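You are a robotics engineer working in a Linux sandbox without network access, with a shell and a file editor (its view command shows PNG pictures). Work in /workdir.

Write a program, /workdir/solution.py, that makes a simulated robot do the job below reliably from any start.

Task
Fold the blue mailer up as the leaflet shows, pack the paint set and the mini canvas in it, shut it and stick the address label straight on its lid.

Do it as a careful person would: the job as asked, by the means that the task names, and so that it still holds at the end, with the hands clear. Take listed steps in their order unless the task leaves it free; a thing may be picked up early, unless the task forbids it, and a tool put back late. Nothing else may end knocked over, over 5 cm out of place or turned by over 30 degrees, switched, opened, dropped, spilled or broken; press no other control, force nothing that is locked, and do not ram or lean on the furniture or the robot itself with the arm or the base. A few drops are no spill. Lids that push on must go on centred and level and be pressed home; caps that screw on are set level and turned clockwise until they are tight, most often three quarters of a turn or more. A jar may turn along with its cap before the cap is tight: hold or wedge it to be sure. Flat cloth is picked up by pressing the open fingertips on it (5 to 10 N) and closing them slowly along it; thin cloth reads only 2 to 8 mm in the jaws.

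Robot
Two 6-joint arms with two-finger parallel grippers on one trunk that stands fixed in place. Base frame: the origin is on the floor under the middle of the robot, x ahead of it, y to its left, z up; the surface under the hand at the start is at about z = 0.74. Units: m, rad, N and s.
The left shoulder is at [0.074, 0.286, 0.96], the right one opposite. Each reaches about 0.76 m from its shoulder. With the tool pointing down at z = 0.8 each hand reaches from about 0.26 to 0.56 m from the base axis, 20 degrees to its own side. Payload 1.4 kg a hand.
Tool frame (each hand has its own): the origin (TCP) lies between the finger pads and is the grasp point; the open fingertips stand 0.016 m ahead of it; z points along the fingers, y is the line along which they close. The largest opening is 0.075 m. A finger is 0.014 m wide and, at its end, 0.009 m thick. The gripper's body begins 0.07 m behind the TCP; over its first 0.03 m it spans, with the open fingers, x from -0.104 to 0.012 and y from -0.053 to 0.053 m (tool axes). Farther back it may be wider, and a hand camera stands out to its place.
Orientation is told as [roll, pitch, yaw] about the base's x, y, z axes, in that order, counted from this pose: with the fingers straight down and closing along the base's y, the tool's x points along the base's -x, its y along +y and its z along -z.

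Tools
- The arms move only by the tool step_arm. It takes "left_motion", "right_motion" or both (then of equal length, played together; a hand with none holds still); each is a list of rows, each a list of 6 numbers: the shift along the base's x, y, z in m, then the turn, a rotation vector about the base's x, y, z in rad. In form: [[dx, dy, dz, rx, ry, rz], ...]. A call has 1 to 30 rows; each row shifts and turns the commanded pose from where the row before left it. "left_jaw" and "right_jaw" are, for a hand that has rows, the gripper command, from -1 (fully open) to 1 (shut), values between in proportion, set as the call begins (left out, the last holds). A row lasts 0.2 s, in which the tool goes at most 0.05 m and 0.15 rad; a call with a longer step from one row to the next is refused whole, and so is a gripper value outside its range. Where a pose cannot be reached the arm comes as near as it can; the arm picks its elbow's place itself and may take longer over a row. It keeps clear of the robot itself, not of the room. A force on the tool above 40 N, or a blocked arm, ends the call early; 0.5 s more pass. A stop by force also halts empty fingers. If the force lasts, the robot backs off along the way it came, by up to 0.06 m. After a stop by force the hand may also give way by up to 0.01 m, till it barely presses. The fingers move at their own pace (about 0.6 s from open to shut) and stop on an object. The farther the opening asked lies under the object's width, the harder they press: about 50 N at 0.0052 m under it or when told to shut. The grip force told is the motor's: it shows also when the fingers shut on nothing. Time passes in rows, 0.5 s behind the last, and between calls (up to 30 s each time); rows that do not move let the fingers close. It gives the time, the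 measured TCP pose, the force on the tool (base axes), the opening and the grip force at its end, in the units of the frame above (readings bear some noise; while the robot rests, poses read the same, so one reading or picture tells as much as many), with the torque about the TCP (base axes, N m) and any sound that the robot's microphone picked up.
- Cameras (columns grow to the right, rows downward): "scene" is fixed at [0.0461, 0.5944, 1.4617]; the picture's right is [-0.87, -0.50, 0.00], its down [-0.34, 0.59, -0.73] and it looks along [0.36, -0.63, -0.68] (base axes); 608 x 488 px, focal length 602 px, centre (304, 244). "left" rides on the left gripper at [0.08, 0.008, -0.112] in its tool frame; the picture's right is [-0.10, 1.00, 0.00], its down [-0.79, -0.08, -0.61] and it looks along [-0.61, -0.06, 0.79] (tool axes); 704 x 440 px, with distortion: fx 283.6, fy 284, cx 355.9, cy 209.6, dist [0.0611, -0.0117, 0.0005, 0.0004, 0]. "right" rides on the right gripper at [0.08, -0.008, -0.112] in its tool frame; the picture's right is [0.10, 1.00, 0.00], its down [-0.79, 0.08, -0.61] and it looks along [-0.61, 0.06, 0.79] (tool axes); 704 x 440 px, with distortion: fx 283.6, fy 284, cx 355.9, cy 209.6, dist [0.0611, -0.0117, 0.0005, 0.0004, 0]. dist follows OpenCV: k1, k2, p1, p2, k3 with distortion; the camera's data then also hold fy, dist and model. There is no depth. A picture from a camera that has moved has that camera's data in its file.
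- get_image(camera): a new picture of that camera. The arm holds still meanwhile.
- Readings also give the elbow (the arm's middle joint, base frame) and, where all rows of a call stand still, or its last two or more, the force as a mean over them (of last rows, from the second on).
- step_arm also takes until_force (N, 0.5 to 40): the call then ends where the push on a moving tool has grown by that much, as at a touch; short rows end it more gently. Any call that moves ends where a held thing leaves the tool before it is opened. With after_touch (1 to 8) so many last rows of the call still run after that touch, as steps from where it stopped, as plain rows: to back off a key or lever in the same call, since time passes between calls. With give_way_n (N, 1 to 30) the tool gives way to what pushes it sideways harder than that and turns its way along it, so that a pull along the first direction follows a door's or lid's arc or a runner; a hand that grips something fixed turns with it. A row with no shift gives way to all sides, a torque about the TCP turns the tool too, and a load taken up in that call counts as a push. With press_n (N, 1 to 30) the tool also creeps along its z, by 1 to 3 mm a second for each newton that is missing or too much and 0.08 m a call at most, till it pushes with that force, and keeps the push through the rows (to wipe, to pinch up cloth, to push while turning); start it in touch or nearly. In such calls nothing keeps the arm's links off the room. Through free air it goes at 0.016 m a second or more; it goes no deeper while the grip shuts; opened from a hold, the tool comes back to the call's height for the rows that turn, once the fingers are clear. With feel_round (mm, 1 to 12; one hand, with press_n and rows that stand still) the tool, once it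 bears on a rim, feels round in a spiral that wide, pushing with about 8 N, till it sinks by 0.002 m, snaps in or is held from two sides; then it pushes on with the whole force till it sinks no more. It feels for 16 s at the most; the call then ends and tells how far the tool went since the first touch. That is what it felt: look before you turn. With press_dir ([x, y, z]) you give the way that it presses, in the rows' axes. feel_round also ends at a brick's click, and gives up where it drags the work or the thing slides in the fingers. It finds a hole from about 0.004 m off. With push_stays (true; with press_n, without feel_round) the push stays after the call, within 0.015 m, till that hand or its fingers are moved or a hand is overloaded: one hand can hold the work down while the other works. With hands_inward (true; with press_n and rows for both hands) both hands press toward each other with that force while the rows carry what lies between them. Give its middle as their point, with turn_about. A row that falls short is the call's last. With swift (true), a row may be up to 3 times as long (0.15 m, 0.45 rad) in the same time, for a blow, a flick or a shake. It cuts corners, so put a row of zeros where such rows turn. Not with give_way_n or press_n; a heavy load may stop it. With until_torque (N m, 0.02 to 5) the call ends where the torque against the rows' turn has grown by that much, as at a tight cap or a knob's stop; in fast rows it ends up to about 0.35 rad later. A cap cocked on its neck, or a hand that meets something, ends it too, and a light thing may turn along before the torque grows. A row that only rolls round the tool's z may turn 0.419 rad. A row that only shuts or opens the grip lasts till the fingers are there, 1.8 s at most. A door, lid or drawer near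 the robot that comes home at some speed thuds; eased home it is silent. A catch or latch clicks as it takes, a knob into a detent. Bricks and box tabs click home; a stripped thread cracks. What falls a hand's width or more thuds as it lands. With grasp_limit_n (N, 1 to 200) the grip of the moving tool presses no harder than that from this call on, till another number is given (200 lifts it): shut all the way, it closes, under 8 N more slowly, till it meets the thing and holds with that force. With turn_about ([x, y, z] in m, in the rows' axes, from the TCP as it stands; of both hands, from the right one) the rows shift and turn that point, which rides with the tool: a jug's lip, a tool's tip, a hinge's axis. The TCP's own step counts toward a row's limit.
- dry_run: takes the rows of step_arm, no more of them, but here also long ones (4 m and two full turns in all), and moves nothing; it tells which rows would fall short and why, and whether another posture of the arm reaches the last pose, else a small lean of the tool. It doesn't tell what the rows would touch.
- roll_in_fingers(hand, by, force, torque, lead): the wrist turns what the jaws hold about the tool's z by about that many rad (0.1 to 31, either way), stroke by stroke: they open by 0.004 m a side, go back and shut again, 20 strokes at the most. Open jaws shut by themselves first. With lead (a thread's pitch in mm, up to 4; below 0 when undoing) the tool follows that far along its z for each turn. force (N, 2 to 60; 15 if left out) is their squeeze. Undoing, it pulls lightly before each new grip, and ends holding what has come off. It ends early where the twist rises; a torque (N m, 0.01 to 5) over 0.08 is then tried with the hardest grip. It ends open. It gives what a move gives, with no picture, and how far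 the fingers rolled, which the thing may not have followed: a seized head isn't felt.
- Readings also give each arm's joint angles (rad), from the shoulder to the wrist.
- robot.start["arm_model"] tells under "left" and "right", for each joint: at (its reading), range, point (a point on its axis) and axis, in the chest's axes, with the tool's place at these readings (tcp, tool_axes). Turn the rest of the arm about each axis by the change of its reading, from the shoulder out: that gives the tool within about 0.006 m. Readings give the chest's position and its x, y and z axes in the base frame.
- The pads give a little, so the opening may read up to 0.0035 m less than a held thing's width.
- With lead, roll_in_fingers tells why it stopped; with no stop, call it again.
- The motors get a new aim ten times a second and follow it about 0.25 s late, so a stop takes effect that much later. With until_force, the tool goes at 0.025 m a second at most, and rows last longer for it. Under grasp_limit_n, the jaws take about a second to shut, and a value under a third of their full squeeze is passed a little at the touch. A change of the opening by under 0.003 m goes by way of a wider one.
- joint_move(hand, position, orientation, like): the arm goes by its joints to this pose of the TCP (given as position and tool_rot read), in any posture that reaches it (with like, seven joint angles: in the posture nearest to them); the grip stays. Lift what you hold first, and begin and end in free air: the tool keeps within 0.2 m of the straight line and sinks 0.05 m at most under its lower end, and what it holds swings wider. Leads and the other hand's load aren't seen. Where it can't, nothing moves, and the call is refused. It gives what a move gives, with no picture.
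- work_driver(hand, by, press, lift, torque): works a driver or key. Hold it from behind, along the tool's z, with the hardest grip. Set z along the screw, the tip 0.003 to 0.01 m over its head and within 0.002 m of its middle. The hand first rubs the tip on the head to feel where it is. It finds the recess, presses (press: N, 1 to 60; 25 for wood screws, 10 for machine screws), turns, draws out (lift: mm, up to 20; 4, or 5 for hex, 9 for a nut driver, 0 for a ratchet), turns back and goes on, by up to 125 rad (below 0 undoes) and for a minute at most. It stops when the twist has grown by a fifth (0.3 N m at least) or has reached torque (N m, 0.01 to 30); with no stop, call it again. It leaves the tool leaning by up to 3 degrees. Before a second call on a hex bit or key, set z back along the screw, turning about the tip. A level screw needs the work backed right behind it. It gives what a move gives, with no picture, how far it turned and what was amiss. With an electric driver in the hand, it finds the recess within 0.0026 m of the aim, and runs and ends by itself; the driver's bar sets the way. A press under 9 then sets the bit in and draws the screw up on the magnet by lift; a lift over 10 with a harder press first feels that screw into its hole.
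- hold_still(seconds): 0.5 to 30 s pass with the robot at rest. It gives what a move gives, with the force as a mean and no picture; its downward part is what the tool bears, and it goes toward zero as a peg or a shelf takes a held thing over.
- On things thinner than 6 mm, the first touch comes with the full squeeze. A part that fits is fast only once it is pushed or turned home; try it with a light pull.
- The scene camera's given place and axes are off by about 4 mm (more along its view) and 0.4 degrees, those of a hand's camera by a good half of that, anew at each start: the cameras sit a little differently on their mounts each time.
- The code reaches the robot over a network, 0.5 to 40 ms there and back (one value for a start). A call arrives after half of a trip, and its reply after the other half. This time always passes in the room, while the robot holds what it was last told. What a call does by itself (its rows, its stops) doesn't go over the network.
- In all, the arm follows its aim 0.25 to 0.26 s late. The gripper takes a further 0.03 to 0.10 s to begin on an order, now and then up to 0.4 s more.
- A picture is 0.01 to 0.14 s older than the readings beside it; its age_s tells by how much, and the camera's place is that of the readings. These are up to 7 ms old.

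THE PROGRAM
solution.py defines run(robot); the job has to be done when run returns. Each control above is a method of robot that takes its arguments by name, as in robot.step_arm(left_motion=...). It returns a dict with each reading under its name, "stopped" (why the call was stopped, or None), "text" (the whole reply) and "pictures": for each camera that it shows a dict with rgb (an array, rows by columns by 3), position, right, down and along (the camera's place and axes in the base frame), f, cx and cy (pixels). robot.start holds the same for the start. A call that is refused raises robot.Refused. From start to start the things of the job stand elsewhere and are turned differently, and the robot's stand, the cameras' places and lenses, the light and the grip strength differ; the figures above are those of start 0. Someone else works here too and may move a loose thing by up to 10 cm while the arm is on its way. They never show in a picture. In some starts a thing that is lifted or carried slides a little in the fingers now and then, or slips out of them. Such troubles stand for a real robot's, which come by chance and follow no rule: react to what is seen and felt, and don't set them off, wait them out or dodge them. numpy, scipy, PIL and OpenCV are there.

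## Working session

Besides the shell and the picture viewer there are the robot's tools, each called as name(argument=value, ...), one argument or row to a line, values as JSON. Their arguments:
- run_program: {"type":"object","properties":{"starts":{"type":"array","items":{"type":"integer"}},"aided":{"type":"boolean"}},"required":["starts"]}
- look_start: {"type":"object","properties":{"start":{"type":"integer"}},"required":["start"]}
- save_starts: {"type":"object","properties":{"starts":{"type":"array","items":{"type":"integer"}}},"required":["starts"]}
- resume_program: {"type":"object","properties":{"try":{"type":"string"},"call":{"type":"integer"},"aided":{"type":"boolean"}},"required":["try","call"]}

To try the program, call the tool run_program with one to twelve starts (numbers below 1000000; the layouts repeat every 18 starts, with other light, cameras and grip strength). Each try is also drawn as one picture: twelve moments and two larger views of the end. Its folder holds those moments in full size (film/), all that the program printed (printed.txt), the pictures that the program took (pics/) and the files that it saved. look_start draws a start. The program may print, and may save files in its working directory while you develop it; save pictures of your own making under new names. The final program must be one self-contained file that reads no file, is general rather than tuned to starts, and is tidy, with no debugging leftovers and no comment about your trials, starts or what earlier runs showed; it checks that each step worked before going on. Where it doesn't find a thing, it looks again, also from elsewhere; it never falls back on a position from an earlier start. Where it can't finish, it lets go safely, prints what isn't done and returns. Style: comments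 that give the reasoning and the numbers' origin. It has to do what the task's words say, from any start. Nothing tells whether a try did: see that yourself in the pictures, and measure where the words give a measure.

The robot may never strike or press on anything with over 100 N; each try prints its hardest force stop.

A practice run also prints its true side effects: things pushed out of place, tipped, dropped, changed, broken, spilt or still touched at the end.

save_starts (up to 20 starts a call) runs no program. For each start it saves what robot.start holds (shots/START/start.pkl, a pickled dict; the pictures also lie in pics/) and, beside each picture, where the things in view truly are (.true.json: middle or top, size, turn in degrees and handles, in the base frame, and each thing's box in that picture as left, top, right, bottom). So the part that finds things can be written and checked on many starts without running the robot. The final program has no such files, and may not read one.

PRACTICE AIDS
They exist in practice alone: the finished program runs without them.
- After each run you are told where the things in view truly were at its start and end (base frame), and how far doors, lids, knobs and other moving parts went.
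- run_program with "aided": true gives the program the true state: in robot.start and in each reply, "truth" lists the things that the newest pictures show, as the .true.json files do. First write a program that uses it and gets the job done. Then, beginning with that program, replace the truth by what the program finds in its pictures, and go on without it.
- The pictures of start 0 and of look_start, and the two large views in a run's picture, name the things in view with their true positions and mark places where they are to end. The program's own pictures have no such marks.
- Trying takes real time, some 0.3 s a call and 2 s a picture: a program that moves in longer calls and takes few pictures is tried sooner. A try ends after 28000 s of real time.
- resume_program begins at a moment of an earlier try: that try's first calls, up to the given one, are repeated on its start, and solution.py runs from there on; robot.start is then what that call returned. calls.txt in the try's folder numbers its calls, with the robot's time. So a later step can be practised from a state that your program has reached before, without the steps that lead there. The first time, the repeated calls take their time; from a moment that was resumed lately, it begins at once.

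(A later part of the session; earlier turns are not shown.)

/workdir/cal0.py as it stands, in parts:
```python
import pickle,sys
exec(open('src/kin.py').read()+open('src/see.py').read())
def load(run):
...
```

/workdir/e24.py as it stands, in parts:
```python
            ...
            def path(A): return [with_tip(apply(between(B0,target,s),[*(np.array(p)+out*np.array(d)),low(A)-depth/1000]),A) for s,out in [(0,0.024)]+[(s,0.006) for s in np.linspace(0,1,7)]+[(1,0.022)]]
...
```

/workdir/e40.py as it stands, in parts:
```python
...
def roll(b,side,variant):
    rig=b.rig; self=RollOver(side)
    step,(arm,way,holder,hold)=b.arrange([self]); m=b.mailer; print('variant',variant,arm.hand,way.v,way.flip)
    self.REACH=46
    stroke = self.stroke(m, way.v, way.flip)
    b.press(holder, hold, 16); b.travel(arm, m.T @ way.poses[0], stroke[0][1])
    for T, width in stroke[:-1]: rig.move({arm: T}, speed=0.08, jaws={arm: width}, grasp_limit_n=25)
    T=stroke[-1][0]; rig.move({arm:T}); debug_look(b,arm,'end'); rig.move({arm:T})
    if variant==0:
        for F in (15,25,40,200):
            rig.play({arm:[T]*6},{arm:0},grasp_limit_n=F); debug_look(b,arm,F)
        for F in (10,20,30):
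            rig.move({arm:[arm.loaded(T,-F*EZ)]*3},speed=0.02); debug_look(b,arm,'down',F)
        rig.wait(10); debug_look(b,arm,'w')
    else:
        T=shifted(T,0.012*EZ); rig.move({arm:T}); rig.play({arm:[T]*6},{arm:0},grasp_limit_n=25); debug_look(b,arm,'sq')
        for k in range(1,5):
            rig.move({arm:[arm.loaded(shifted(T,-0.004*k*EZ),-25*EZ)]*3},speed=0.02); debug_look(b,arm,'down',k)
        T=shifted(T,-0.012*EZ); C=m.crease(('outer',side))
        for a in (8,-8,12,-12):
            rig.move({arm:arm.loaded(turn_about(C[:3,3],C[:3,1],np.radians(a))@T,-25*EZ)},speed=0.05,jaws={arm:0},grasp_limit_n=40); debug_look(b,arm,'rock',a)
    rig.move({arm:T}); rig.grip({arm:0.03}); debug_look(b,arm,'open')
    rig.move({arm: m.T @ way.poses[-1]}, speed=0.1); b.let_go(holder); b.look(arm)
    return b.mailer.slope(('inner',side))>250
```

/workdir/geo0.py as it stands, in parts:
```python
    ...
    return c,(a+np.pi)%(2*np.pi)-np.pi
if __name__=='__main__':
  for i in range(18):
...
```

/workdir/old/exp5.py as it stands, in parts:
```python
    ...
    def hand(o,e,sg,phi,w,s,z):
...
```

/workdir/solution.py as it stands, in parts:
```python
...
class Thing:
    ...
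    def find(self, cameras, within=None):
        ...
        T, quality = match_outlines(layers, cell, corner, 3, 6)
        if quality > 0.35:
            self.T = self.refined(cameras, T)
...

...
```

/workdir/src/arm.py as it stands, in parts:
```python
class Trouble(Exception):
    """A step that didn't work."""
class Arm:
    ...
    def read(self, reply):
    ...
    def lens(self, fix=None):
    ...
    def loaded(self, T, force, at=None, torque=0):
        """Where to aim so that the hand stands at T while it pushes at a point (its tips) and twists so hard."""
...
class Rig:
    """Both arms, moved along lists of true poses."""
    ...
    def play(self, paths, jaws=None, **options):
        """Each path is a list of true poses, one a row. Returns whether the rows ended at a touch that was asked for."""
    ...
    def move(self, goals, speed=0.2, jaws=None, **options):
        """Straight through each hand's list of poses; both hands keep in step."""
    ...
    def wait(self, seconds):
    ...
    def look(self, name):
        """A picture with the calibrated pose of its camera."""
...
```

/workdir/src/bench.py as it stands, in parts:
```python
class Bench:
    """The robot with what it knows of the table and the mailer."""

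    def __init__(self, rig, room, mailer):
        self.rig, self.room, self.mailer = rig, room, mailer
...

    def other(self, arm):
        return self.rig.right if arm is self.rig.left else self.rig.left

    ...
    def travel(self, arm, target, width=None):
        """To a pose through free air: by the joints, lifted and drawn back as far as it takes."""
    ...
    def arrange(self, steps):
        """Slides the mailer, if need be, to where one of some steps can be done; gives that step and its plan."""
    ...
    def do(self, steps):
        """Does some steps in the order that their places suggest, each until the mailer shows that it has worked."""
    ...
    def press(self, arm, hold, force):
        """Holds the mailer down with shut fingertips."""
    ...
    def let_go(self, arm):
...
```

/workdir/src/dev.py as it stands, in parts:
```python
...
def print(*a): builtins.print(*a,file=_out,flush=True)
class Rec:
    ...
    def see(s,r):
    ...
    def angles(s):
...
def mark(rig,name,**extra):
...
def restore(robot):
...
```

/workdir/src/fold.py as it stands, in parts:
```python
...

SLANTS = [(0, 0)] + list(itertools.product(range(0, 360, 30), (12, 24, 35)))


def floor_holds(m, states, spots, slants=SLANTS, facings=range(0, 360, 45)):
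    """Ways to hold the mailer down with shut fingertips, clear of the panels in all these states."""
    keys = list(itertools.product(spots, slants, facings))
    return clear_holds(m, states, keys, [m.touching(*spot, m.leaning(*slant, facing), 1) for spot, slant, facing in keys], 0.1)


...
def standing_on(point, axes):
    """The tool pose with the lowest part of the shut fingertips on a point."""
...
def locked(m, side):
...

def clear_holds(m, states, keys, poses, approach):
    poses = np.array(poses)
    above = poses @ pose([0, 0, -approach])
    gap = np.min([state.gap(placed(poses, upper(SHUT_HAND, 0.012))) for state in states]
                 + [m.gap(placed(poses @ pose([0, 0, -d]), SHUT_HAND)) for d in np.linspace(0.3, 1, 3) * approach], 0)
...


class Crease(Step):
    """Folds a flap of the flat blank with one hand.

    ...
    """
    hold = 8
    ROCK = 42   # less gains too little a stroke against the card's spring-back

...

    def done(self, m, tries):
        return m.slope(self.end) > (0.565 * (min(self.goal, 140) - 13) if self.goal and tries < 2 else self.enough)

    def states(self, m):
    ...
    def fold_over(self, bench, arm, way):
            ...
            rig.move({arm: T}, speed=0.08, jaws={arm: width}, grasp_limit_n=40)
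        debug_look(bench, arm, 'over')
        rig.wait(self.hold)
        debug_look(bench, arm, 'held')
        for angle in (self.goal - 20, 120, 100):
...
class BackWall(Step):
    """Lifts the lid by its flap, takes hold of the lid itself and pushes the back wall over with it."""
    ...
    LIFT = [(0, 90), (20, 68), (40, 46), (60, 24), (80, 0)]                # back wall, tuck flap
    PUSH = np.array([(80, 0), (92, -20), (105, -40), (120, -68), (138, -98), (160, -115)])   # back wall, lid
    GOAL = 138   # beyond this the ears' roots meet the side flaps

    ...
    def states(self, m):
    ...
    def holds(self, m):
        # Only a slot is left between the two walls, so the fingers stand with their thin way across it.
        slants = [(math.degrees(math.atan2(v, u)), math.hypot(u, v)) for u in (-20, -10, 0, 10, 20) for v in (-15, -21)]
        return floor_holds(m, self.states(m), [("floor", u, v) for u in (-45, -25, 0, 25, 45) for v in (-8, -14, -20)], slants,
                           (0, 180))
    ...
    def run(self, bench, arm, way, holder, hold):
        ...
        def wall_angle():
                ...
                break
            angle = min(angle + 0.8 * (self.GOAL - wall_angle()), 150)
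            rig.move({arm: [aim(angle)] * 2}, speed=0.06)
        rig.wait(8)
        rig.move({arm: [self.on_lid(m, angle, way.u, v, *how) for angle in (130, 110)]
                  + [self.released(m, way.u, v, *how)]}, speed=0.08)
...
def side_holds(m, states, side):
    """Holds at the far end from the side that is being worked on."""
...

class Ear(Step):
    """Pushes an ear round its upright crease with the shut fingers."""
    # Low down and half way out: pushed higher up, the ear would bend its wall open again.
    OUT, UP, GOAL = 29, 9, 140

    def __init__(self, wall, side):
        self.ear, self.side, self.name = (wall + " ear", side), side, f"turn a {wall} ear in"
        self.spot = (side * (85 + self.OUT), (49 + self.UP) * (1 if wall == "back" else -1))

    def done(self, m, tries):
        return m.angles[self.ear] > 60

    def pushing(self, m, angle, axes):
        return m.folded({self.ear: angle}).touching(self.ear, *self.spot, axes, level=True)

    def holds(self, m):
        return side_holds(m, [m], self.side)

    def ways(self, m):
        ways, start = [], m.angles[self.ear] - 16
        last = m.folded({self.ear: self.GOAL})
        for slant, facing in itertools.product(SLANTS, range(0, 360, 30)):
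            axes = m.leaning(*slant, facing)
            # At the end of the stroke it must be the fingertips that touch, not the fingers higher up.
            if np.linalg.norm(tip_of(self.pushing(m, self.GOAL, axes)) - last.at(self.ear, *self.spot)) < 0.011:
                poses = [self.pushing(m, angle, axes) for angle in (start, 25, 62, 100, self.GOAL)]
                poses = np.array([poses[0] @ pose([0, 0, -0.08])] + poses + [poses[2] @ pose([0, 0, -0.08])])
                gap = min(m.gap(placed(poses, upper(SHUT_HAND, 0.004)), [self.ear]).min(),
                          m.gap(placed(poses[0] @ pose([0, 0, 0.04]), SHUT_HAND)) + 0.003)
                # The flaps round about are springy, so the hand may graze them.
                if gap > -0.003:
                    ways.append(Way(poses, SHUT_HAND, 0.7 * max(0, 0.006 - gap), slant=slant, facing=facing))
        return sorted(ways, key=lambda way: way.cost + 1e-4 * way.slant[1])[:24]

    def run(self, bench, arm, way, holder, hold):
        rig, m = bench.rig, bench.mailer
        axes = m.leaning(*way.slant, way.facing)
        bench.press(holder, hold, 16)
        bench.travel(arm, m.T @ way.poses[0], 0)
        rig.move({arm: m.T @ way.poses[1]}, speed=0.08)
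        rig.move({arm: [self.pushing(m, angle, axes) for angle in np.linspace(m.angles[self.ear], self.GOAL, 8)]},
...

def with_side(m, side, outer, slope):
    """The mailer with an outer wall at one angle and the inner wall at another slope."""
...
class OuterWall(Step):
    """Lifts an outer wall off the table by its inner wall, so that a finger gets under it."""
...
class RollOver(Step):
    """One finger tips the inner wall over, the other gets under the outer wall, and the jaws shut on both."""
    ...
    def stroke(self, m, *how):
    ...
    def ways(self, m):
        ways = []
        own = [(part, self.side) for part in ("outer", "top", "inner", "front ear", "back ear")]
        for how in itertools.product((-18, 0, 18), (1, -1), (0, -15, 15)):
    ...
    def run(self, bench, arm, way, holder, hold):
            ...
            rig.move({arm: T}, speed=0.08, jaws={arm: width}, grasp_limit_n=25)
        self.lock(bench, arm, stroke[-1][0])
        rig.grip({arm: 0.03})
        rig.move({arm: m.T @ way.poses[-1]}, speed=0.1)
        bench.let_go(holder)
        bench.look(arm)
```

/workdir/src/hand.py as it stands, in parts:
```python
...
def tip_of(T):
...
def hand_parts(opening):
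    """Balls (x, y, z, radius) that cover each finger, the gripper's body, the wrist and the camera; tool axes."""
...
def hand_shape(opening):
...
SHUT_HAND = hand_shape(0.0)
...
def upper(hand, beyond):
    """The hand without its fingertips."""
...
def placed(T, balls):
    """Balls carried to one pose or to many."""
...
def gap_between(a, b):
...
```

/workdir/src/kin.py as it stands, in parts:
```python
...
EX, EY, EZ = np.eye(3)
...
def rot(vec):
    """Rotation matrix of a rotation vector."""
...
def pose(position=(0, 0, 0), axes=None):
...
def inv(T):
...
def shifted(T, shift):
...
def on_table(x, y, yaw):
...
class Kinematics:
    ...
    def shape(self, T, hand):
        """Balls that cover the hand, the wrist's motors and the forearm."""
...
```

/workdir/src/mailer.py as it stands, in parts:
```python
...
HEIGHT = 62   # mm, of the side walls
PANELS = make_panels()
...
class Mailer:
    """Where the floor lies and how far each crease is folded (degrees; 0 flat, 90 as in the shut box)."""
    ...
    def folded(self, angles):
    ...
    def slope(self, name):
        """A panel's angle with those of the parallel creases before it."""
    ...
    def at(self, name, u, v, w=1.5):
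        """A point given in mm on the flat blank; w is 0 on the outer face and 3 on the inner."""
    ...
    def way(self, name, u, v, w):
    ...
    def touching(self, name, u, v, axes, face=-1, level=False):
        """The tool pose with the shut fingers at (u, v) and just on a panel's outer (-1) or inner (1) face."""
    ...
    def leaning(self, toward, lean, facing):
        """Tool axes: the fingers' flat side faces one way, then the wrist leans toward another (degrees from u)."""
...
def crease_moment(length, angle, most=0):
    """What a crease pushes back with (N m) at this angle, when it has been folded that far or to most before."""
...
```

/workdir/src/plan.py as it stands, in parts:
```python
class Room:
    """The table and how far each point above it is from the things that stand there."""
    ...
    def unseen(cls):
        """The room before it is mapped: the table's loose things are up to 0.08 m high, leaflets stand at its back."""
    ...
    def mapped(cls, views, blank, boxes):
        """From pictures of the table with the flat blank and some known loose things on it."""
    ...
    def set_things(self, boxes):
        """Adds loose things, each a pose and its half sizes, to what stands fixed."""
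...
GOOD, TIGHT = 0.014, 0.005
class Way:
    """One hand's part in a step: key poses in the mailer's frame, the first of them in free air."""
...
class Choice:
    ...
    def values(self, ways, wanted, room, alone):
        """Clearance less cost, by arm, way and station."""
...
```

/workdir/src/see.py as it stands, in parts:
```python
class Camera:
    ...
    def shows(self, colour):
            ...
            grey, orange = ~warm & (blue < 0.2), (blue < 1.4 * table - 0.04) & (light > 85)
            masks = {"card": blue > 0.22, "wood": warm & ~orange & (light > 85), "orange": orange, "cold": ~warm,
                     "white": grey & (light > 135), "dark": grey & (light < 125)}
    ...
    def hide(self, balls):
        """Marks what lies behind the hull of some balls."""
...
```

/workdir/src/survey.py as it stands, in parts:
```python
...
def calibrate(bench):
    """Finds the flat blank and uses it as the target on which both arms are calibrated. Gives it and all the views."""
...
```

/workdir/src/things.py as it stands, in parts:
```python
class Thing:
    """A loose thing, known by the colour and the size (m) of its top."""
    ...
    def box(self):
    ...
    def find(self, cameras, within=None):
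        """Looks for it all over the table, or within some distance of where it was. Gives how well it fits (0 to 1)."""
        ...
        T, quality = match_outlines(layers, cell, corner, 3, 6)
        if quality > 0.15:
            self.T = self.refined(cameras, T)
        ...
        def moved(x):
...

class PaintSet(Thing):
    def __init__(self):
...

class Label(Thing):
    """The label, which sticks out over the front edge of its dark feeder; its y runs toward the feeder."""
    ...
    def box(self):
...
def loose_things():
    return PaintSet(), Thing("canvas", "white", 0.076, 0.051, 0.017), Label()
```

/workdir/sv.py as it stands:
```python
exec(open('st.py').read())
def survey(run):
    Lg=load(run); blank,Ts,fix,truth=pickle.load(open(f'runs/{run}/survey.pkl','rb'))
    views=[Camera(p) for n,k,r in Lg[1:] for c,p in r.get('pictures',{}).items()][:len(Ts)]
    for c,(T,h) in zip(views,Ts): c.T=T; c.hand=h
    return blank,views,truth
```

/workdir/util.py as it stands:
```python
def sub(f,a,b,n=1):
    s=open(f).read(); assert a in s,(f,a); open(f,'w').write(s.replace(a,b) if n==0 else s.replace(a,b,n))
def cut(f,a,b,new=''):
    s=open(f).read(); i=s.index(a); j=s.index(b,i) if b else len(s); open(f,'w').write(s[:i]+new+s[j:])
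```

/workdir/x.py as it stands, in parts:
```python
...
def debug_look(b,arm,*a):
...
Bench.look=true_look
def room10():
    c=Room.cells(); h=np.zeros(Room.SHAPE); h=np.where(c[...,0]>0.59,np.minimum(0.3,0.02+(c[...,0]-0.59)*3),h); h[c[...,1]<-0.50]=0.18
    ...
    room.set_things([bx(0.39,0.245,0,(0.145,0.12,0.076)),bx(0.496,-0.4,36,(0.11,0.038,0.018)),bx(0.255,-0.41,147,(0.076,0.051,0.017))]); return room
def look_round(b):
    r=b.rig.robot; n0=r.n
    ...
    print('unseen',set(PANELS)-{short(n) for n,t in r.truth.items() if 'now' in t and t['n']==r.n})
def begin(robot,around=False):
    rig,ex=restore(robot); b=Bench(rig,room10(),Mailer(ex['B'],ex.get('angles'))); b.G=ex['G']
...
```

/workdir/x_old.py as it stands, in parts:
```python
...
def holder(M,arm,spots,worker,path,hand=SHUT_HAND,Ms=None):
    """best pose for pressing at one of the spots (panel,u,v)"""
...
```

```bash
cd /workdir; python3 - <<'E'
from util import *
cut('src/things.py','class PaintSet(','class Label(')
sub('src/things.py','PaintSet(), Thing','Thing("paint set", "orange", 0.11, 0.038, 0.018), Thing')
sub('src/things.py','quality > 0.15','quality > 0.35')
sub('src/see.py',' "cold": ~warm,','')
cut('src/bench.py','    def __init__(self, rig','    def other(','''    def __init__(self, rig):
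        self.rig, self.arms = rig, list(rig.arms.values())
        self.room, self.mailer = Room.unseen(), Mailer(np.eye(4))
        self.things = *self.goods, self.label = loose_things()

    def survey(self):
        blank, views = calibrate(self)
        self.mailer = Mailer(blank)
        for thing in self.things:
            if thing.find(views) < 0.35:
                raise Trouble(f"the {thing.name} isn't to be seen")
        self.room = Room.mapped(views, blank, [thing.box() for thing in self.things])
        self.room.set_things([thing.box() for thing in self.things])

''')
cut('src/fold.py','class Ear(Step)','def with_side(','''class Ear(Step):
    """Pushes an ear round its upright crease with the shut fingers."""
    # Low down and half way out: pushed higher up, the ear would bend its wall open again.
    OUT, UP, GOAL = 29, 9, 134

    def __init__(self, wall, side):
        self.ear, self.side, self.name = (wall + " ear", side), side, f"turn a {wall} ear in"
        self.spot = (side * (85 + self.OUT), (49 + self.UP) * (1 if wall == "back" else -1))
        self.sense = side * (-1 if wall == "back" else 1)

    def done(self, m, tries):
        return m.angles[self.ear] > 64

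    def pushing(self, m, slant, facing, follow, off=0.0):
        """The hand at the ear, or a little off it; it turns with the ear by the share follow."""
        axes = m.leaning(*slant, facing + follow * self.sense * (m.angles[self.ear] - self.GOAL))
        return shifted(m.touching(self.ear, *self.spot, axes, level=True), off * m.way(self.ear, 0, 0, -1))

    def holds(self, m):
        return side_holds(m, [m], self.side)

    def ways(self, m):
        rest, best = m.angles[self.ear], {}
        first, *states = [m.folded({self.ear: angle}) for angle in (rest, max(rest, 40), 70, 100, self.GOAL)]
        for slant, facing, follow in itertools.product(SLANTS, range(0, 360, 30), (0, 0.35, 0.7)):
            how = (slant, facing, follow)
            # It must be the fingertips that touch, not the fingers higher up.
            if all(np.linalg.norm(tip_of(self.pushing(s, *how)) - s.at(self.ear, *self.spot)) < limit
                   for s, limit in zip(states[::-1], (0.0115, 0.012, 0.014, 0.016))):
                begin, end = self.pushing(first, *how, 0.008), self.pushing(states[1], *how, 0.008)
                poses = np.array([begin @ pose([0, 0, -0.08]), begin] + [self.pushing(s, *how) for s in states]
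                                 + [end, end @ pose([0, 0, -0.08])])
                gap = min(m.gap(placed(poses, upper(SHUT_HAND, 0.004)), [self.ear]).min(),
                          m.gap(placed(np.array([begin @ pose([0, 0, -d]) for d in (0.015, 0.04)]), SHUT_HAND)).min())
                cost = max(0, 0.007 - gap) + 1e-4 * slant[1] + 0.002 * follow
                key = facing, follow, slant[0] // 90
                if gap > 0.001 and (key not in best or cost < best[key].cost):
                    best[key] = Way(poses, SHUT_HAND, cost, how=how)
        return sorted(best.values(), key=lambda way: way.cost)[:30]

    def run(self, bench, arm, way, holder, hold):
        rig, m = bench.rig, bench.mailer

        def aim(angle, most=0):
            state = m.folded({self.ear: angle})
            force = crease_moment(0.054, angle, most) / (self.OUT / 1000)
            return arm.loaded(self.pushing(state, *way.how), max(0, force) * state.way(self.ear, 0, 0, 1))

        bench.press(holder, hold, 16)
        bench.travel(arm, m.T @ way.poses[0], 0)
        rig.move({arm: m.T @ way.poses[1]}, speed=0.08)
        rig.move({arm: [aim(angle) for angle in np.linspace(m.angles[self.ear], self.GOAL, 8)]}, speed=0.07)
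        rig.wait(6)
        debug_look(bench, arm, 'ear')
        rig.move({arm: [aim(angle, self.GOAL) for angle in (115, 100, 85)] + [m.T @ way.poses[-2]]}, speed=0.08)
        rig.move({arm: m.T @ way.poses[-1]}, speed=0.15)
        bench.let_go(holder)
        bench.look(arm)


''')
sub('src/fold.py','''        return m.slope(self.end) > (0.565 * (min(self.goal, 140) - 13) if self.goal and tries < 2 else self.enough)''',
'''        return m.slope(self.end) > (84 if self.goal and tries < 2 else self.enough)''')
sub('src/fold.py','    hold = 8\n','')
sub('src/fold.py',"        debug_look(bench, arm, 'over')\n        rig.wait(self.hold)\n","        rig.wait(10)\n")
sub('src/fold.py','(138, -98), (160, -115)])','(138, -98), (150, -112), (170, -128)])')
sub('src/fold.py','GOAL = 138   # beyond this the ears\' roots meet the side flaps','GOAL = 149')
sub('src/fold.py','(self.GOAL - wall_angle()), 150)','(self.GOAL - wall_angle()), 166)')
sub('src/fold.py','        rig.wait(8)\n        rig.move({arm: [self.on_lid','        rig.wait(10)\n        debug_look(bench, arm, "back", angle, wall_angle())\n        rig.move({arm: [self.on_lid')
sub('src/fold.py','self.lock(bench, arm, stroke[-1][0])','self.lock(bench, arm, stroke[-1][0], holder)')
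sub('src/fold.py','''        rig.move({arm: m.T @ way.poses[-1]}, speed=0.1)
        bench.let_go(holder)
        bench.look(arm)
''','''        rig.move({arm: m.T @ way.poses[-1]}, speed=0.1)
        bench.let_go(holder)
        bench.look(arm)

    def lock(self, bench, arm, T, holder):
        rig, clicks = bench.rig, bench.rig.clicks
        debug_look(bench, arm, '245')
        rig.move({arm: shifted(T, 0.01 * EZ)}, speed=0.05, jaws={arm: 0.02})
        for force in (12, 22):
            rig.move({arm: shifted(T, 0.01 * EZ)}, speed=0.05, jaws={arm: 0.02})
            rig.play({arm: [arm.aim] * 8}, {arm: 0}, grasp_limit_n=force)
            debug_look(bench, arm, 'sq', force)
            rig.move({arm: arm.loaded(T, -1.3 * force * EZ)}, speed=0.02)
            debug_look(bench, arm, 'down')
            if rig.clicks > clicks:
                return
        rig.move({arm: T}, speed=0.05, jaws={arm: 0.011})
        m = bench.mailer = with_side(bench.mailer, self.side, 90, 270)
        mine = arm.kin.shape(T, hand_shape(0.011))
        slants = [(0, 0)] + list(itertools.product(range(0, 360, 30), (15, 30, 45)))
        best = (TIGHT, None)
        for v, slant, facing in itertools.product((-32, -18, 18, 32), slants, range(0, 360, 30)):
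            P = standing_on(m.at("floor", self.side * 82.5, v, HEIGHT + 1), m.leaning(*slant, facing))
            if min(holder.room(P), holder.room(P @ pose([0, 0, -0.04]))) > 0.008:
                balls = holder.kin.shape(P, SHUT_HAND)
                gap = min(gap_between(mine, balls) - 0.006, bench.room.gap(balls), m.gap(placed(P, upper(SHUT_HAND, 0.012))), 0.015)
                if gap - slant[1] * 1e-4 > best[0]:
                    best = (gap - slant[1] * 1e-4, P, (v, slant, facing))
        debug('helper', best[0], best[2:])
        if best[1] is not None:
            P = best[1]
            bench.let_go(holder)
            bench.travel(holder, P @ pose([0, 0, -0.04]))
            holder.retreat = [P @ pose([0, 0, -0.04])]
            rig.move({holder: shifted(P, 0.004 * EZ)}, speed=0.05)
            for force in (8, 16, 24):
                rig.move({holder: [holder.loaded(shifted(P, -0.002 * EZ), -force * EZ)] * 3}, speed=0.02)
                debug_look(bench, holder, 'press', force)
                if rig.clicks > clicks:
                    break
''')
cut('x.py','def room10','def look_round')
cut('x.py','def begin(',None,'''def fresh(robot):
    b=Bench(Rig(robot)); b.survey(); m=robot.truth['blue mailer']; blank=b.mailer.T
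    B=on_table(*m['centre'][:2],np.radians(m['yaw'])); B=B if B[:3,0]@blank[:3,0]>0 else B@pose(axes=rot(np.pi*EZ)); b.G=blank@inv(B)
    return b
def begin(robot,around=False):
    rig,ex=restore(robot); b=Bench(rig); b.mailer=Mailer(ex['B'],ex.get('angles')); b.G=ex['G']; b.room=Room(ex['heights'].astype(float),ex['table'])
    for t,T in zip(b.things,ex['things']): t.T=T
    b.room.set_things([t.box() for t in b.things if t.T is not None])
    for a in b.arms: a.read(robot.start)
    b.look()
    if around: look_round(b); print({k:round(v) for k,v in b.mailer.angles.items()})
    return b
def keep(b,name):
    mark(b.rig,name,B=b.mailer.T,G=b.G,angles=b.mailer.angles,heights=b.room.heights.astype(np.float16),table=b.room.table,things=[t.T for t in b.things]); print('  t',round(b.rig.reply['t']),'cpu',round(time.process_time()))
def creases():
    return [Crease('front',59.2,(-30,30),168),Crease('tuck',52.3,(-25,25))]+[Crease(('top',s),64.7,(-22,22)) for s in (1,-1)]+[Crease(('wing',s),51,(163.7,),162) for s in (1,-1)]
''')
E
cat > e47.py <<'E'
def main(robot):
    b=fresh(robot); keep(b,'a')
    b.do(creases()); keep(b,'b')
    b.do([BackWall()]); keep(b,'c')
    b.do([Ear(w,s) for w in ('front','back') for s in (1,-1)]); keep(b,'d')
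    for side in (1,-1):
        b.do([OuterWall(side)]); keep(b,'e%d'%side)
        step,plan=b.arrange([RollOver(side)]); print(plan[0].hand,plan[1].how); step.run(b,*plan); keep(b,'f%d'%side)
        if not locked(b.mailer,side): break
E
cat > t7.py <<'E'
exec(open('sv.py').read()); import os
def bench_for(run):
    f=f'/tmp/room_{run}.pkl'
    if not os.path.exists(f):
        blank,views,truth=survey(run)
        for c in views:
            if c.hand:
                for part in hand_parts(0.075)[:3]: c.hide(placed(c.T@inv(rig.arms[c.hand].lens()),part))
        things=loose_things()
        for t in things: t.find(views)
        room=Room.mapped(views,blank,[t.box() for t in things]); pickle.dump((blank,room.heights,room.table,[t.T for t in things]),open(f,'wb'))
    blank,h,tb,Ts=pickle.load(open(f,'rb')); b=Bench(rig); b.mailer=Mailer(blank); b.room=Room(h,tb)
    for t,T in zip(b.things,Ts): t.T=T
    b.room.set_things([t.box() for t in b.things])
    def slide(arm,way,st): print(' slide',arm.hand[0],way.name,len(st),end=''); b.mailer=b.mailer.moved(st[-1])
    b.slide=slide; b.look=lambda a=None:None; b.park=lambda *a:None
    return b
def fake(f): return lambda s,b,*a: setattr(b,'mailer',f(s,b.mailer)) or print(' <'+s.name.split(' ',2)[-1]+'>',end='')
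Crease.run=fake(lambda s,m: m.folded({s.flap:90 if s.goal else s.enough+7} if s.end==s.flap else {s.flap:37,s.end:37}))
BackWall.run=fake(lambda s,m: m.folded({"back": 87, "lid": -55, "tuck": 15})); Ear.run=fake(lambda s,m: m.folded({s.ear:76}))
OuterWall.run=fake(lambda s,m: with_side(m,s.side,30,95)); RollOver.run=fake(lambda s,m: with_side(m,s.side,90,270).folded({('front ear',s.side):90,('back ear',s.side):90}))
def debug(*a): pass
if __name__=='__main__':
  for run in sys.argv[1:]:
    b=bench_for(run); t=time.time(); print('\n',run,end='')
    try:
        b.do(creases()); b.do([BackWall()])
        b.do([Ear(w,s) for w in ('front','back') for s in (1,-1)])
        for side in (1,-1):
            for s in (OuterWall(side),RollOver(side)): b.do([s])
    except Trouble as e: print(' !!',e)
    print(' time',round(time.time()-t),flush=True)
E
(python3 t7.py 073_start{2,5,11,12} 074_start{0,1} > /tmp/a.txt 2>&1 &  python3 t7.py 074_start{4,8,10,14,15} >/tmp/b.txt 2>&1; wait); cat /tmp/a.txt /tmp/b.txt
```

```text
 073_start2 <front flap> <top flap> <top flap> slide r ('inner', 1) 5 <tuck flap> slide r front 11 <wing flap> <wing flap> !! there is no room to fold the back wall
 time 5

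 073_start5 <top flap> <top flap> slide r ('inner', 1) 5 slide l ('inner', 1) 10 <front flap> <tuck flap> <wing flap> <wing flap> !! there is no room to fold the back wall
 time 6

 073_start11 !! there is no room to crease the front flap
 time 1

 073_start12 <top flap> <wing flap> slide r ('wing', -1) 7 <wing flap> slide r ('wing', -1) 8 <front flap> <tuck flap> slide r ('wing', -1) 2 <top flap> !! there is no room to fold the back wall
 time 8

 074_start0 !! there is no room to crease the front flap
 time 1

 074_start1 !! there is no room to crease the front flap
 time 1

 074_start4 <top flap> <tuck flap> slide r ('inner', 1) 7 slide l tuck 8 <front flap> <wing flap> <wing flap> slide r ('wing', -1) 4 <top flap> !! there is no room to fold the back wall
 time 7

 074_start8 <front flap> <top flap> <top flap> slide l front 12 <tuck flap> <wing flap> <wing flap> !! there is no room to fold the back wall
 time 4

 074_start10 <top flap> slide r ('inner', -1) 8 <top flap> <wing flap> <front flap> <wing flap> <tuck flap> !! there is no room to fold the back wall
 time 4

 074_start14 <tuck flap> !! there is no room to crease the front flap
 time 1

 074_start15 <front flap> slide l front 19 <tuck flap> <top flap> slide l front 17 <wing flap> <wing flap> slide l front 15 <top flap> !! there is no room to fold the back wall
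 time 6
```

```bash
cd /workdir; python3 - <<'E'
from util import *
sub('src/fold.py','for v in (-15, -21)]','for v in (-2, -8, -14)]')
sub('src/fold.py','for v in (-8, -14, -20)], slants,','for v in (-16, -20, -24)], slants,')
E
cat > t8.py <<'E'
__name__='x'; exec(open('t7.py').read())
for f in (84,90,96):
    m=Mailer(np.eye(4)).folded({'front':f,'tuck':64,('top',1):37,('inner',1):37,('top',-1):37,('inner',-1):37,('wing',1):92,('wing',-1):92})
    s=BackWall(); h=s.holds(m); print(f,len(s.ways(m)),len(h),[(w.key[0][1:],np.round(w.key[1]),round(w.cost*1000,1)) for w in sorted(h,key=lambda w:w.cost)[:2]])
m=m.folded({'front':88,'back':87,'lid':-55,'tuck':15})
for s in [Ear(w,1) for w in ('front','back')]:
    t=time.time(); w=s.ways(m); print(len(w),time.time()-t,[(x.how,round(x.cost*1000,1)) for x in w[::3]])
E
python3 t8.py; (python3 t7.py 073_start{2,5,12} > /tmp/a.txt 2>&1 &  python3 t7.py 074_start{4,8,10,15} >/tmp/b.txt 2>&1; wait); cat /tmp/a.txt /tmp/b.txt
```

```text
84 12 6 [((-25, -24), array([-169.,   10.]), np.float64(3.2)), ((25, -24), array([-11.,  10.]), np.float64(3.2))]
90 12 0 []
96 12 0 []
0 0.7106120586395264 []
0 1.1330394744873047 []

 073_start2 <front flap> <top flap> <top flap> slide r ('inner', 1) 5 <tuck flap> slide r front 11 <wing flap> <wing flap> !! there is no room to fold the back wall
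 time 7

 073_start5 <top flap> <top flap> slide r ('inner', 1) 5 slide l ('inner', 1) 10 <front flap> <tuck flap> <wing flap> <wing flap> !! there is no room to fold the back wall
 time 7

 073_start12 <top flap> <wing flap> slide r ('wing', -1) 7 <wing flap> slide r ('wing', -1) 8 <front flap> <tuck flap> slide r ('wing', -1) 2 <top flap> !! there is no room to fold the back wall
 time 9

 074_start4 <top flap> <tuck flap> slide r ('inner', 1) 7 slide l tuck 8 <front flap> <wing flap> <wing flap> slide r ('wing', -1) 4 <top flap> !! there is no room to fold the back wall
 time 8

 074_start8 <front flap> <top flap> <top flap> slide l front 12 <tuck flap> <wing flap> <wing flap> !! there is no room to fold the back wall
 time 5

 074_start10 <top flap> slide r ('inner', -1) 8 <top flap> <wing flap> <front flap> <wing flap> <tuck flap> !! there is no room to fold the back wall
 time 5

 074_start15 <front flap> slide l front 19 <tuck flap> <top flap> slide l front 17 <wing flap> <wing flap> slide l front 15 <top flap> !! there is no room to fold the back wall
 time 7
```

```bash
cd /workdir; cat > t8.py <<'E'
__name__='x'; exec(open('t7.py').read())
m=Mailer(np.eye(4)).folded({'front':90,'tuck':64,('top',1):37,('inner',1):37,('top',-1):37,('inner',-1):37,('wing',1):92,('wing',-1):92})
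s=BackWall()
def who(st,balls):
    g={n:st.gap(balls,[k for k in PANELS if k!=n]) for n in PANELS}; n=min(g,key=g.get); return f'{n}:{g[n]*1000:.0f}'
for v,sl in itertools.product((-16,-20,-24),(0,6,12)):
    T=m.touching('floor',0,v,m.leaning(-90,sl,0),1)
    print(v,sl,[who(st,placed(T,upper(SHUT_HAND,0.012))) for st in s.states(m)[-5:]],[who(m,placed(T@pose([0,0,-d]),SHUT_HAND)) for d in (0.03,0.065,0.1)])
m=m.folded({'front':88,'back':87,'lid':-55,'tuck':15})
for w in ('front','back'):
    s=Ear(w,1); first,*states=[m.folded({s.ear:a}) for a in (0,40,70,100,134)]; rows=[]
    for how in itertools.product(SLANTS, range(0, 360, 30), (0, 0.35, 0.7)):
        d=[np.linalg.norm(tip_of(s.pushing(x,*how))-x.at(s.ear,*s.spot))*1000 for x in states]
        if max(d)<16 and d[-1]<11.5:
            P=[s.pushing(x,*how) for x in [first]+states]; B=s.pushing(first,*how,0.008)
            g=[m.gap(placed(T,upper(SHUT_HAND,0.004)),[s.ear])*1000 for T in P]+[m.gap(placed(B@pose([0,0,-k]),SHUT_HAND))*1000 for k in (0.015,0.04)]
            rows.append((min(g),how,np.round(d),np.round(g),who(m.folded({s.ear:-90}),placed(P[-1],upper(SHUT_HAND,0.004)))))
    print(len(rows)); [print(r[1:]) for r in sorted(rows,key=lambda r:-r[0])[:8]]
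E
python3 t8.py
```

```text
-16 0 ['front:8', "('wing', -1):2", "('wing', -1):1", 'lid:-1', 'front:8'] ['front:17', 'front:25', 'front:48']
-16 6 ['front:2', 'front:2', "('wing', -1):1", 'front:2', 'front:2'] ['front:11', 'front:18', 'front:43']
-16 12 ['front:-2', 'front:-2', 'front:-2', 'front:-2', 'front:-2'] ['front:4', 'front:12', 'front:39']
-20 0 ['front:4', "('wing', -1):2", "('wing', -1):1", "('wing', -1):1", 'front:4'] ['front:13', 'front:21', 'front:46']
-20 6 ['front:-1', 'front:-1', 'front:-1', 'front:-1', 'front:-1'] ['front:7', 'front:15', 'front:42']
-20 12 ['front:-3', 'front:-3', 'front:-3', 'front:-3', 'front:-3'] ['front:0', 'front:9', 'front:39']
-24 0 ['front:1', 'front:1', "('wing', -1):1", 'front:1', 'front:1'] ['front:9', 'front:18', 'front:45']
-24 6 ['front:-3', 'front:-3', 'front:-3', 'front:-3', 'front:-3'] ['front:3', 'front:12', 'front:41']
-24 12 ['front:-3', 'front:-3', 'front:-3', 'front:-3', 'front:-3'] ['front:-3', 'front:6', 'front:39']
147
(((0, 0), 210, 0.7), array([11.,  9.,  8.,  9.]), array([16.,  8.,  4.,  8.,  7.,  8., 10.]), "('wing', 1):7")
(((300, 12), 210, 0.7), array([ 8.,  8.,  8., 11.]), array([18.,  9.,  1.,  1.,  0.,  9., 14.]), 'front:0')
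(((30, 12), 150, 0.7), array([15., 12., 10., 10.]), array([19., 15., 13., -0., -0.,  7., 11.]), "('inner', 1):-0")
(((60, 12), 180, 0.7), array([15., 12., 10., 10.]), array([13.,  1.,  3., -1.,  3.,  5.,  7.]), "('inner', 1):3")
(((60, 12), 210, 0.7), array([13.,  8.,  7.,  8.]), array([13., -1.,  1.,  2., -1.,  8., 10.]), "('wing', 1):-1")
(((30, 12), 150, 0.35), array([10., 10., 10., 10.]), array([12.,  9., -1.,  1., -0.,  6.,  7.]), "('inner', 1):-0")
(((60, 12), 150, 0), array([14.,  8., 10., 10.]), array([12., -1.,  1.,  1.,  6.,  7., 12.]), "('inner', 1):6")
(((330, 24), 180, 0.7), array([ 8.,  9., 10., 10.]), array([15.,  9.,  3., -1., -2.,  9., 14.]), "('front ear', 1):-2")
152
(((30, 24), 180, 0.7), array([ 8.,  9., 10., 10.]), array([10.,  9.,  3., -1., -1.,  9., 14.]), "('inner', 1):-1")
(((30, 12), 120, 0.7), array([10., 10.,  9.,  9.]), array([15., -1., -1., -1.,  2., 10., 14.]), "('wing', 1):2")
(((330, 12), 210, 0.35), array([10., 10., 10., 10.]), array([ 1.,  5.,  3., -0., -1.,  4.,  7.]), "('wing', 1):-1")
(((30, 24), 90, 0.35), array([11.,  8., 10., 10.]), array([-2., -2., -2.,  3.,  3.,  8., 19.]), "('wing', 1):3")
(((330, 24), 240, 0), array([ 8., 10., 10.,  9.]), array([ 2.,  2., -2., -0., -2.,  5.,  6.]), "('inner', 1):-2")
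(((330, 24), 240, 0.35), array([14., 10.,  9.,  9.]), array([ 1.,  7.,  2.,  2., -2.,  7.,  9.]), "('inner', 1):-2")
(((30, 24), 180, 0.35), array([ 9.,  7.,  9., 10.]), array([11.,  2., -2., -0., -1., 10., 15.]), "('inner', 1):-1")
(((30, 24), 120, 0.35), array([ 9., 10., 10.,  8.]), array([-2., -2., -2., -2., -2., 10., 16.]), "('inner', 1):-2")
```

```bash
cd /workdir; python3 - <<'E'
from util import *
cut('src/fold.py','                gap = min(m.gap(placed(poses, upper(SHUT_HAND, 0.004)), [self.ear])','        return sorted(best','''                # The flaps round about are springy, so the hand may graze them; but it mustn't come down on one.
                stroke = m.gap(placed(poses, upper(SHUT_HAND, 0.004)), [self.ear]).min()
                gap = min(stroke + 0.008, m.gap(placed(poses[1] @ APPROACH, SHUT_HAND)).min())
                cost = 0.7 * max(0, 0.011 - gap) + 1e-4 * slant[1] + 0.002 * follow
                key = facing, follow, slant[0] // 90
                if gap > 0.005 and (key not in best or cost < best[key].cost):
                    best[key] = Way(poses, SHUT_HAND, cost, how=how)
''')
sub('src/fold.py','''SLANTS = [(0, 0)]''','''APPROACH = np.array([pose([0, 0, -d]) for d in (0.008, 0.02, 0.04, 0.06)])
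SLANTS = [(0, 0)]''')
sub('src/fold.py','def floor_holds(m, states, spots, slants=SLANTS, facings=range(0, 360, 45)):','def floor_holds(m, states, spots, slants=SLANTS, facings=range(0, 360, 45), graze=0.0):')
sub('src/fold.py','for spot, slant, facing in keys], 0.1)','for spot, slant, facing in keys], 0.1, graze)')
sub('src/fold.py','def clear_holds(m, states, keys, poses, approach):','def clear_holds(m, states, keys, poses, approach, graze=0.0):')
sub('src/fold.py','state.gap(placed(poses, upper(SHUT_HAND, 0.012))) for state','state.gap(placed(poses, upper(SHUT_HAND, 0.012))) + graze for state')
sub('src/fold.py','for v in (-2, -8, -14)]','for v in (0, -4)]')
sub('src/fold.py','''for v in (-16, -20, -24)], slants,
                           (0, 180))''','''for v in (-17, -20)], slants,
                           (0, 180), 0.006)''')
sub('t7.py','"lid": -55','"lid": -63')
E
(python3 t7.py 073_start{2,5,12} > /tmp/a.txt 2>&1 &  python3 t7.py 074_start{4,8,10,15} >/tmp/b.txt 2>&1; wait); cat /tmp/a.txt /tmp/b.txt
```

```text
 073_start2 <front flap> <top flap> <top flap> slide r ('inner', 1) 5 <tuck flap> slide r front 11 <wing flap> <wing flap> <back wall> slide r front 10 <back ear in> <back ear in> <front ear in> <front ear in> <side wall> <side wall over> slide r front 3 <side wall> slide r front 4 <side wall over> time 26

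 073_start5 <top flap> <top flap> slide r ('inner', 1) 5 slide l ('inner', 1) 10 <front flap> <tuck flap> <wing flap> <wing flap> <back wall> slide l ('inner', 1) 6 <front ear in> <front ear in> <back ear in> <back ear in> slide r ('inner', -1) 4 <side wall> slide l ('inner', 1) 5 <side wall over> <side wall> <side wall over> time 23

 073_start12 <top flap> <wing flap> slide r ('wing', -1) 7 <wing flap> slide r ('wing', -1) 8 <front flap> <tuck flap> slide r ('wing', -1) 2 <top flap> <back wall> slide r front 11 <front ear in> <front ear in> <back ear in> <back ear in> slide r ('inner', -1) 3 <side wall> <side wall over> slide r ('inner', -1) 2 <side wall> <side wall over> time 25

 074_start4 <top flap> <tuck flap> slide r ('inner', 1) 7 slide l tuck 8 <front flap> <wing flap> <wing flap> slide r ('wing', -1) 4 <top flap> <back wall> slide r ('inner', -1) 9 <front ear in> <back ear in> <back ear in> <front ear in> <side wall> slide r ('inner', -1) 4 <side wall over> <side wall> <side wall over> time 22

 074_start8 <front flap> <top flap> <top flap> slide l front 12 <tuck flap> <wing flap> <wing flap> <back wall> slide r front 9 <back ear in> <front ear in> <back ear in> <front ear in> <side wall> <side wall over> <side wall> slide r front 3 <side wall over> time 23

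 074_start10 <top flap> slide r ('inner', -1) 8 <top flap> <wing flap> <front flap> <wing flap> <tuck flap> slide r ('wing', -1) 2 <back wall> <front ear in> <back ear in> slide r ('inner', 1) 7 <back ear in> <front ear in> <side wall> slide r ('inner', 1) 3 <side wall over> slide r front 6 <side wall> <side wall over> time 23

 074_start15 <front flap> slide l front 19 <tuck flap> <top flap> slide l front 17 <wing flap> <wing flap> slide l front 15 <top flap> slide r front 11 <back wall> slide l front 17 <back ear in> <back ear in> <front ear in> <front ear in> slide r ('inner', 1) 5 <side wall> <side wall over> <side wall> slide r front 4 <side wall over> time 24
```

```bash
cd /workdir; ./b e47
```

```text
(no output)
```

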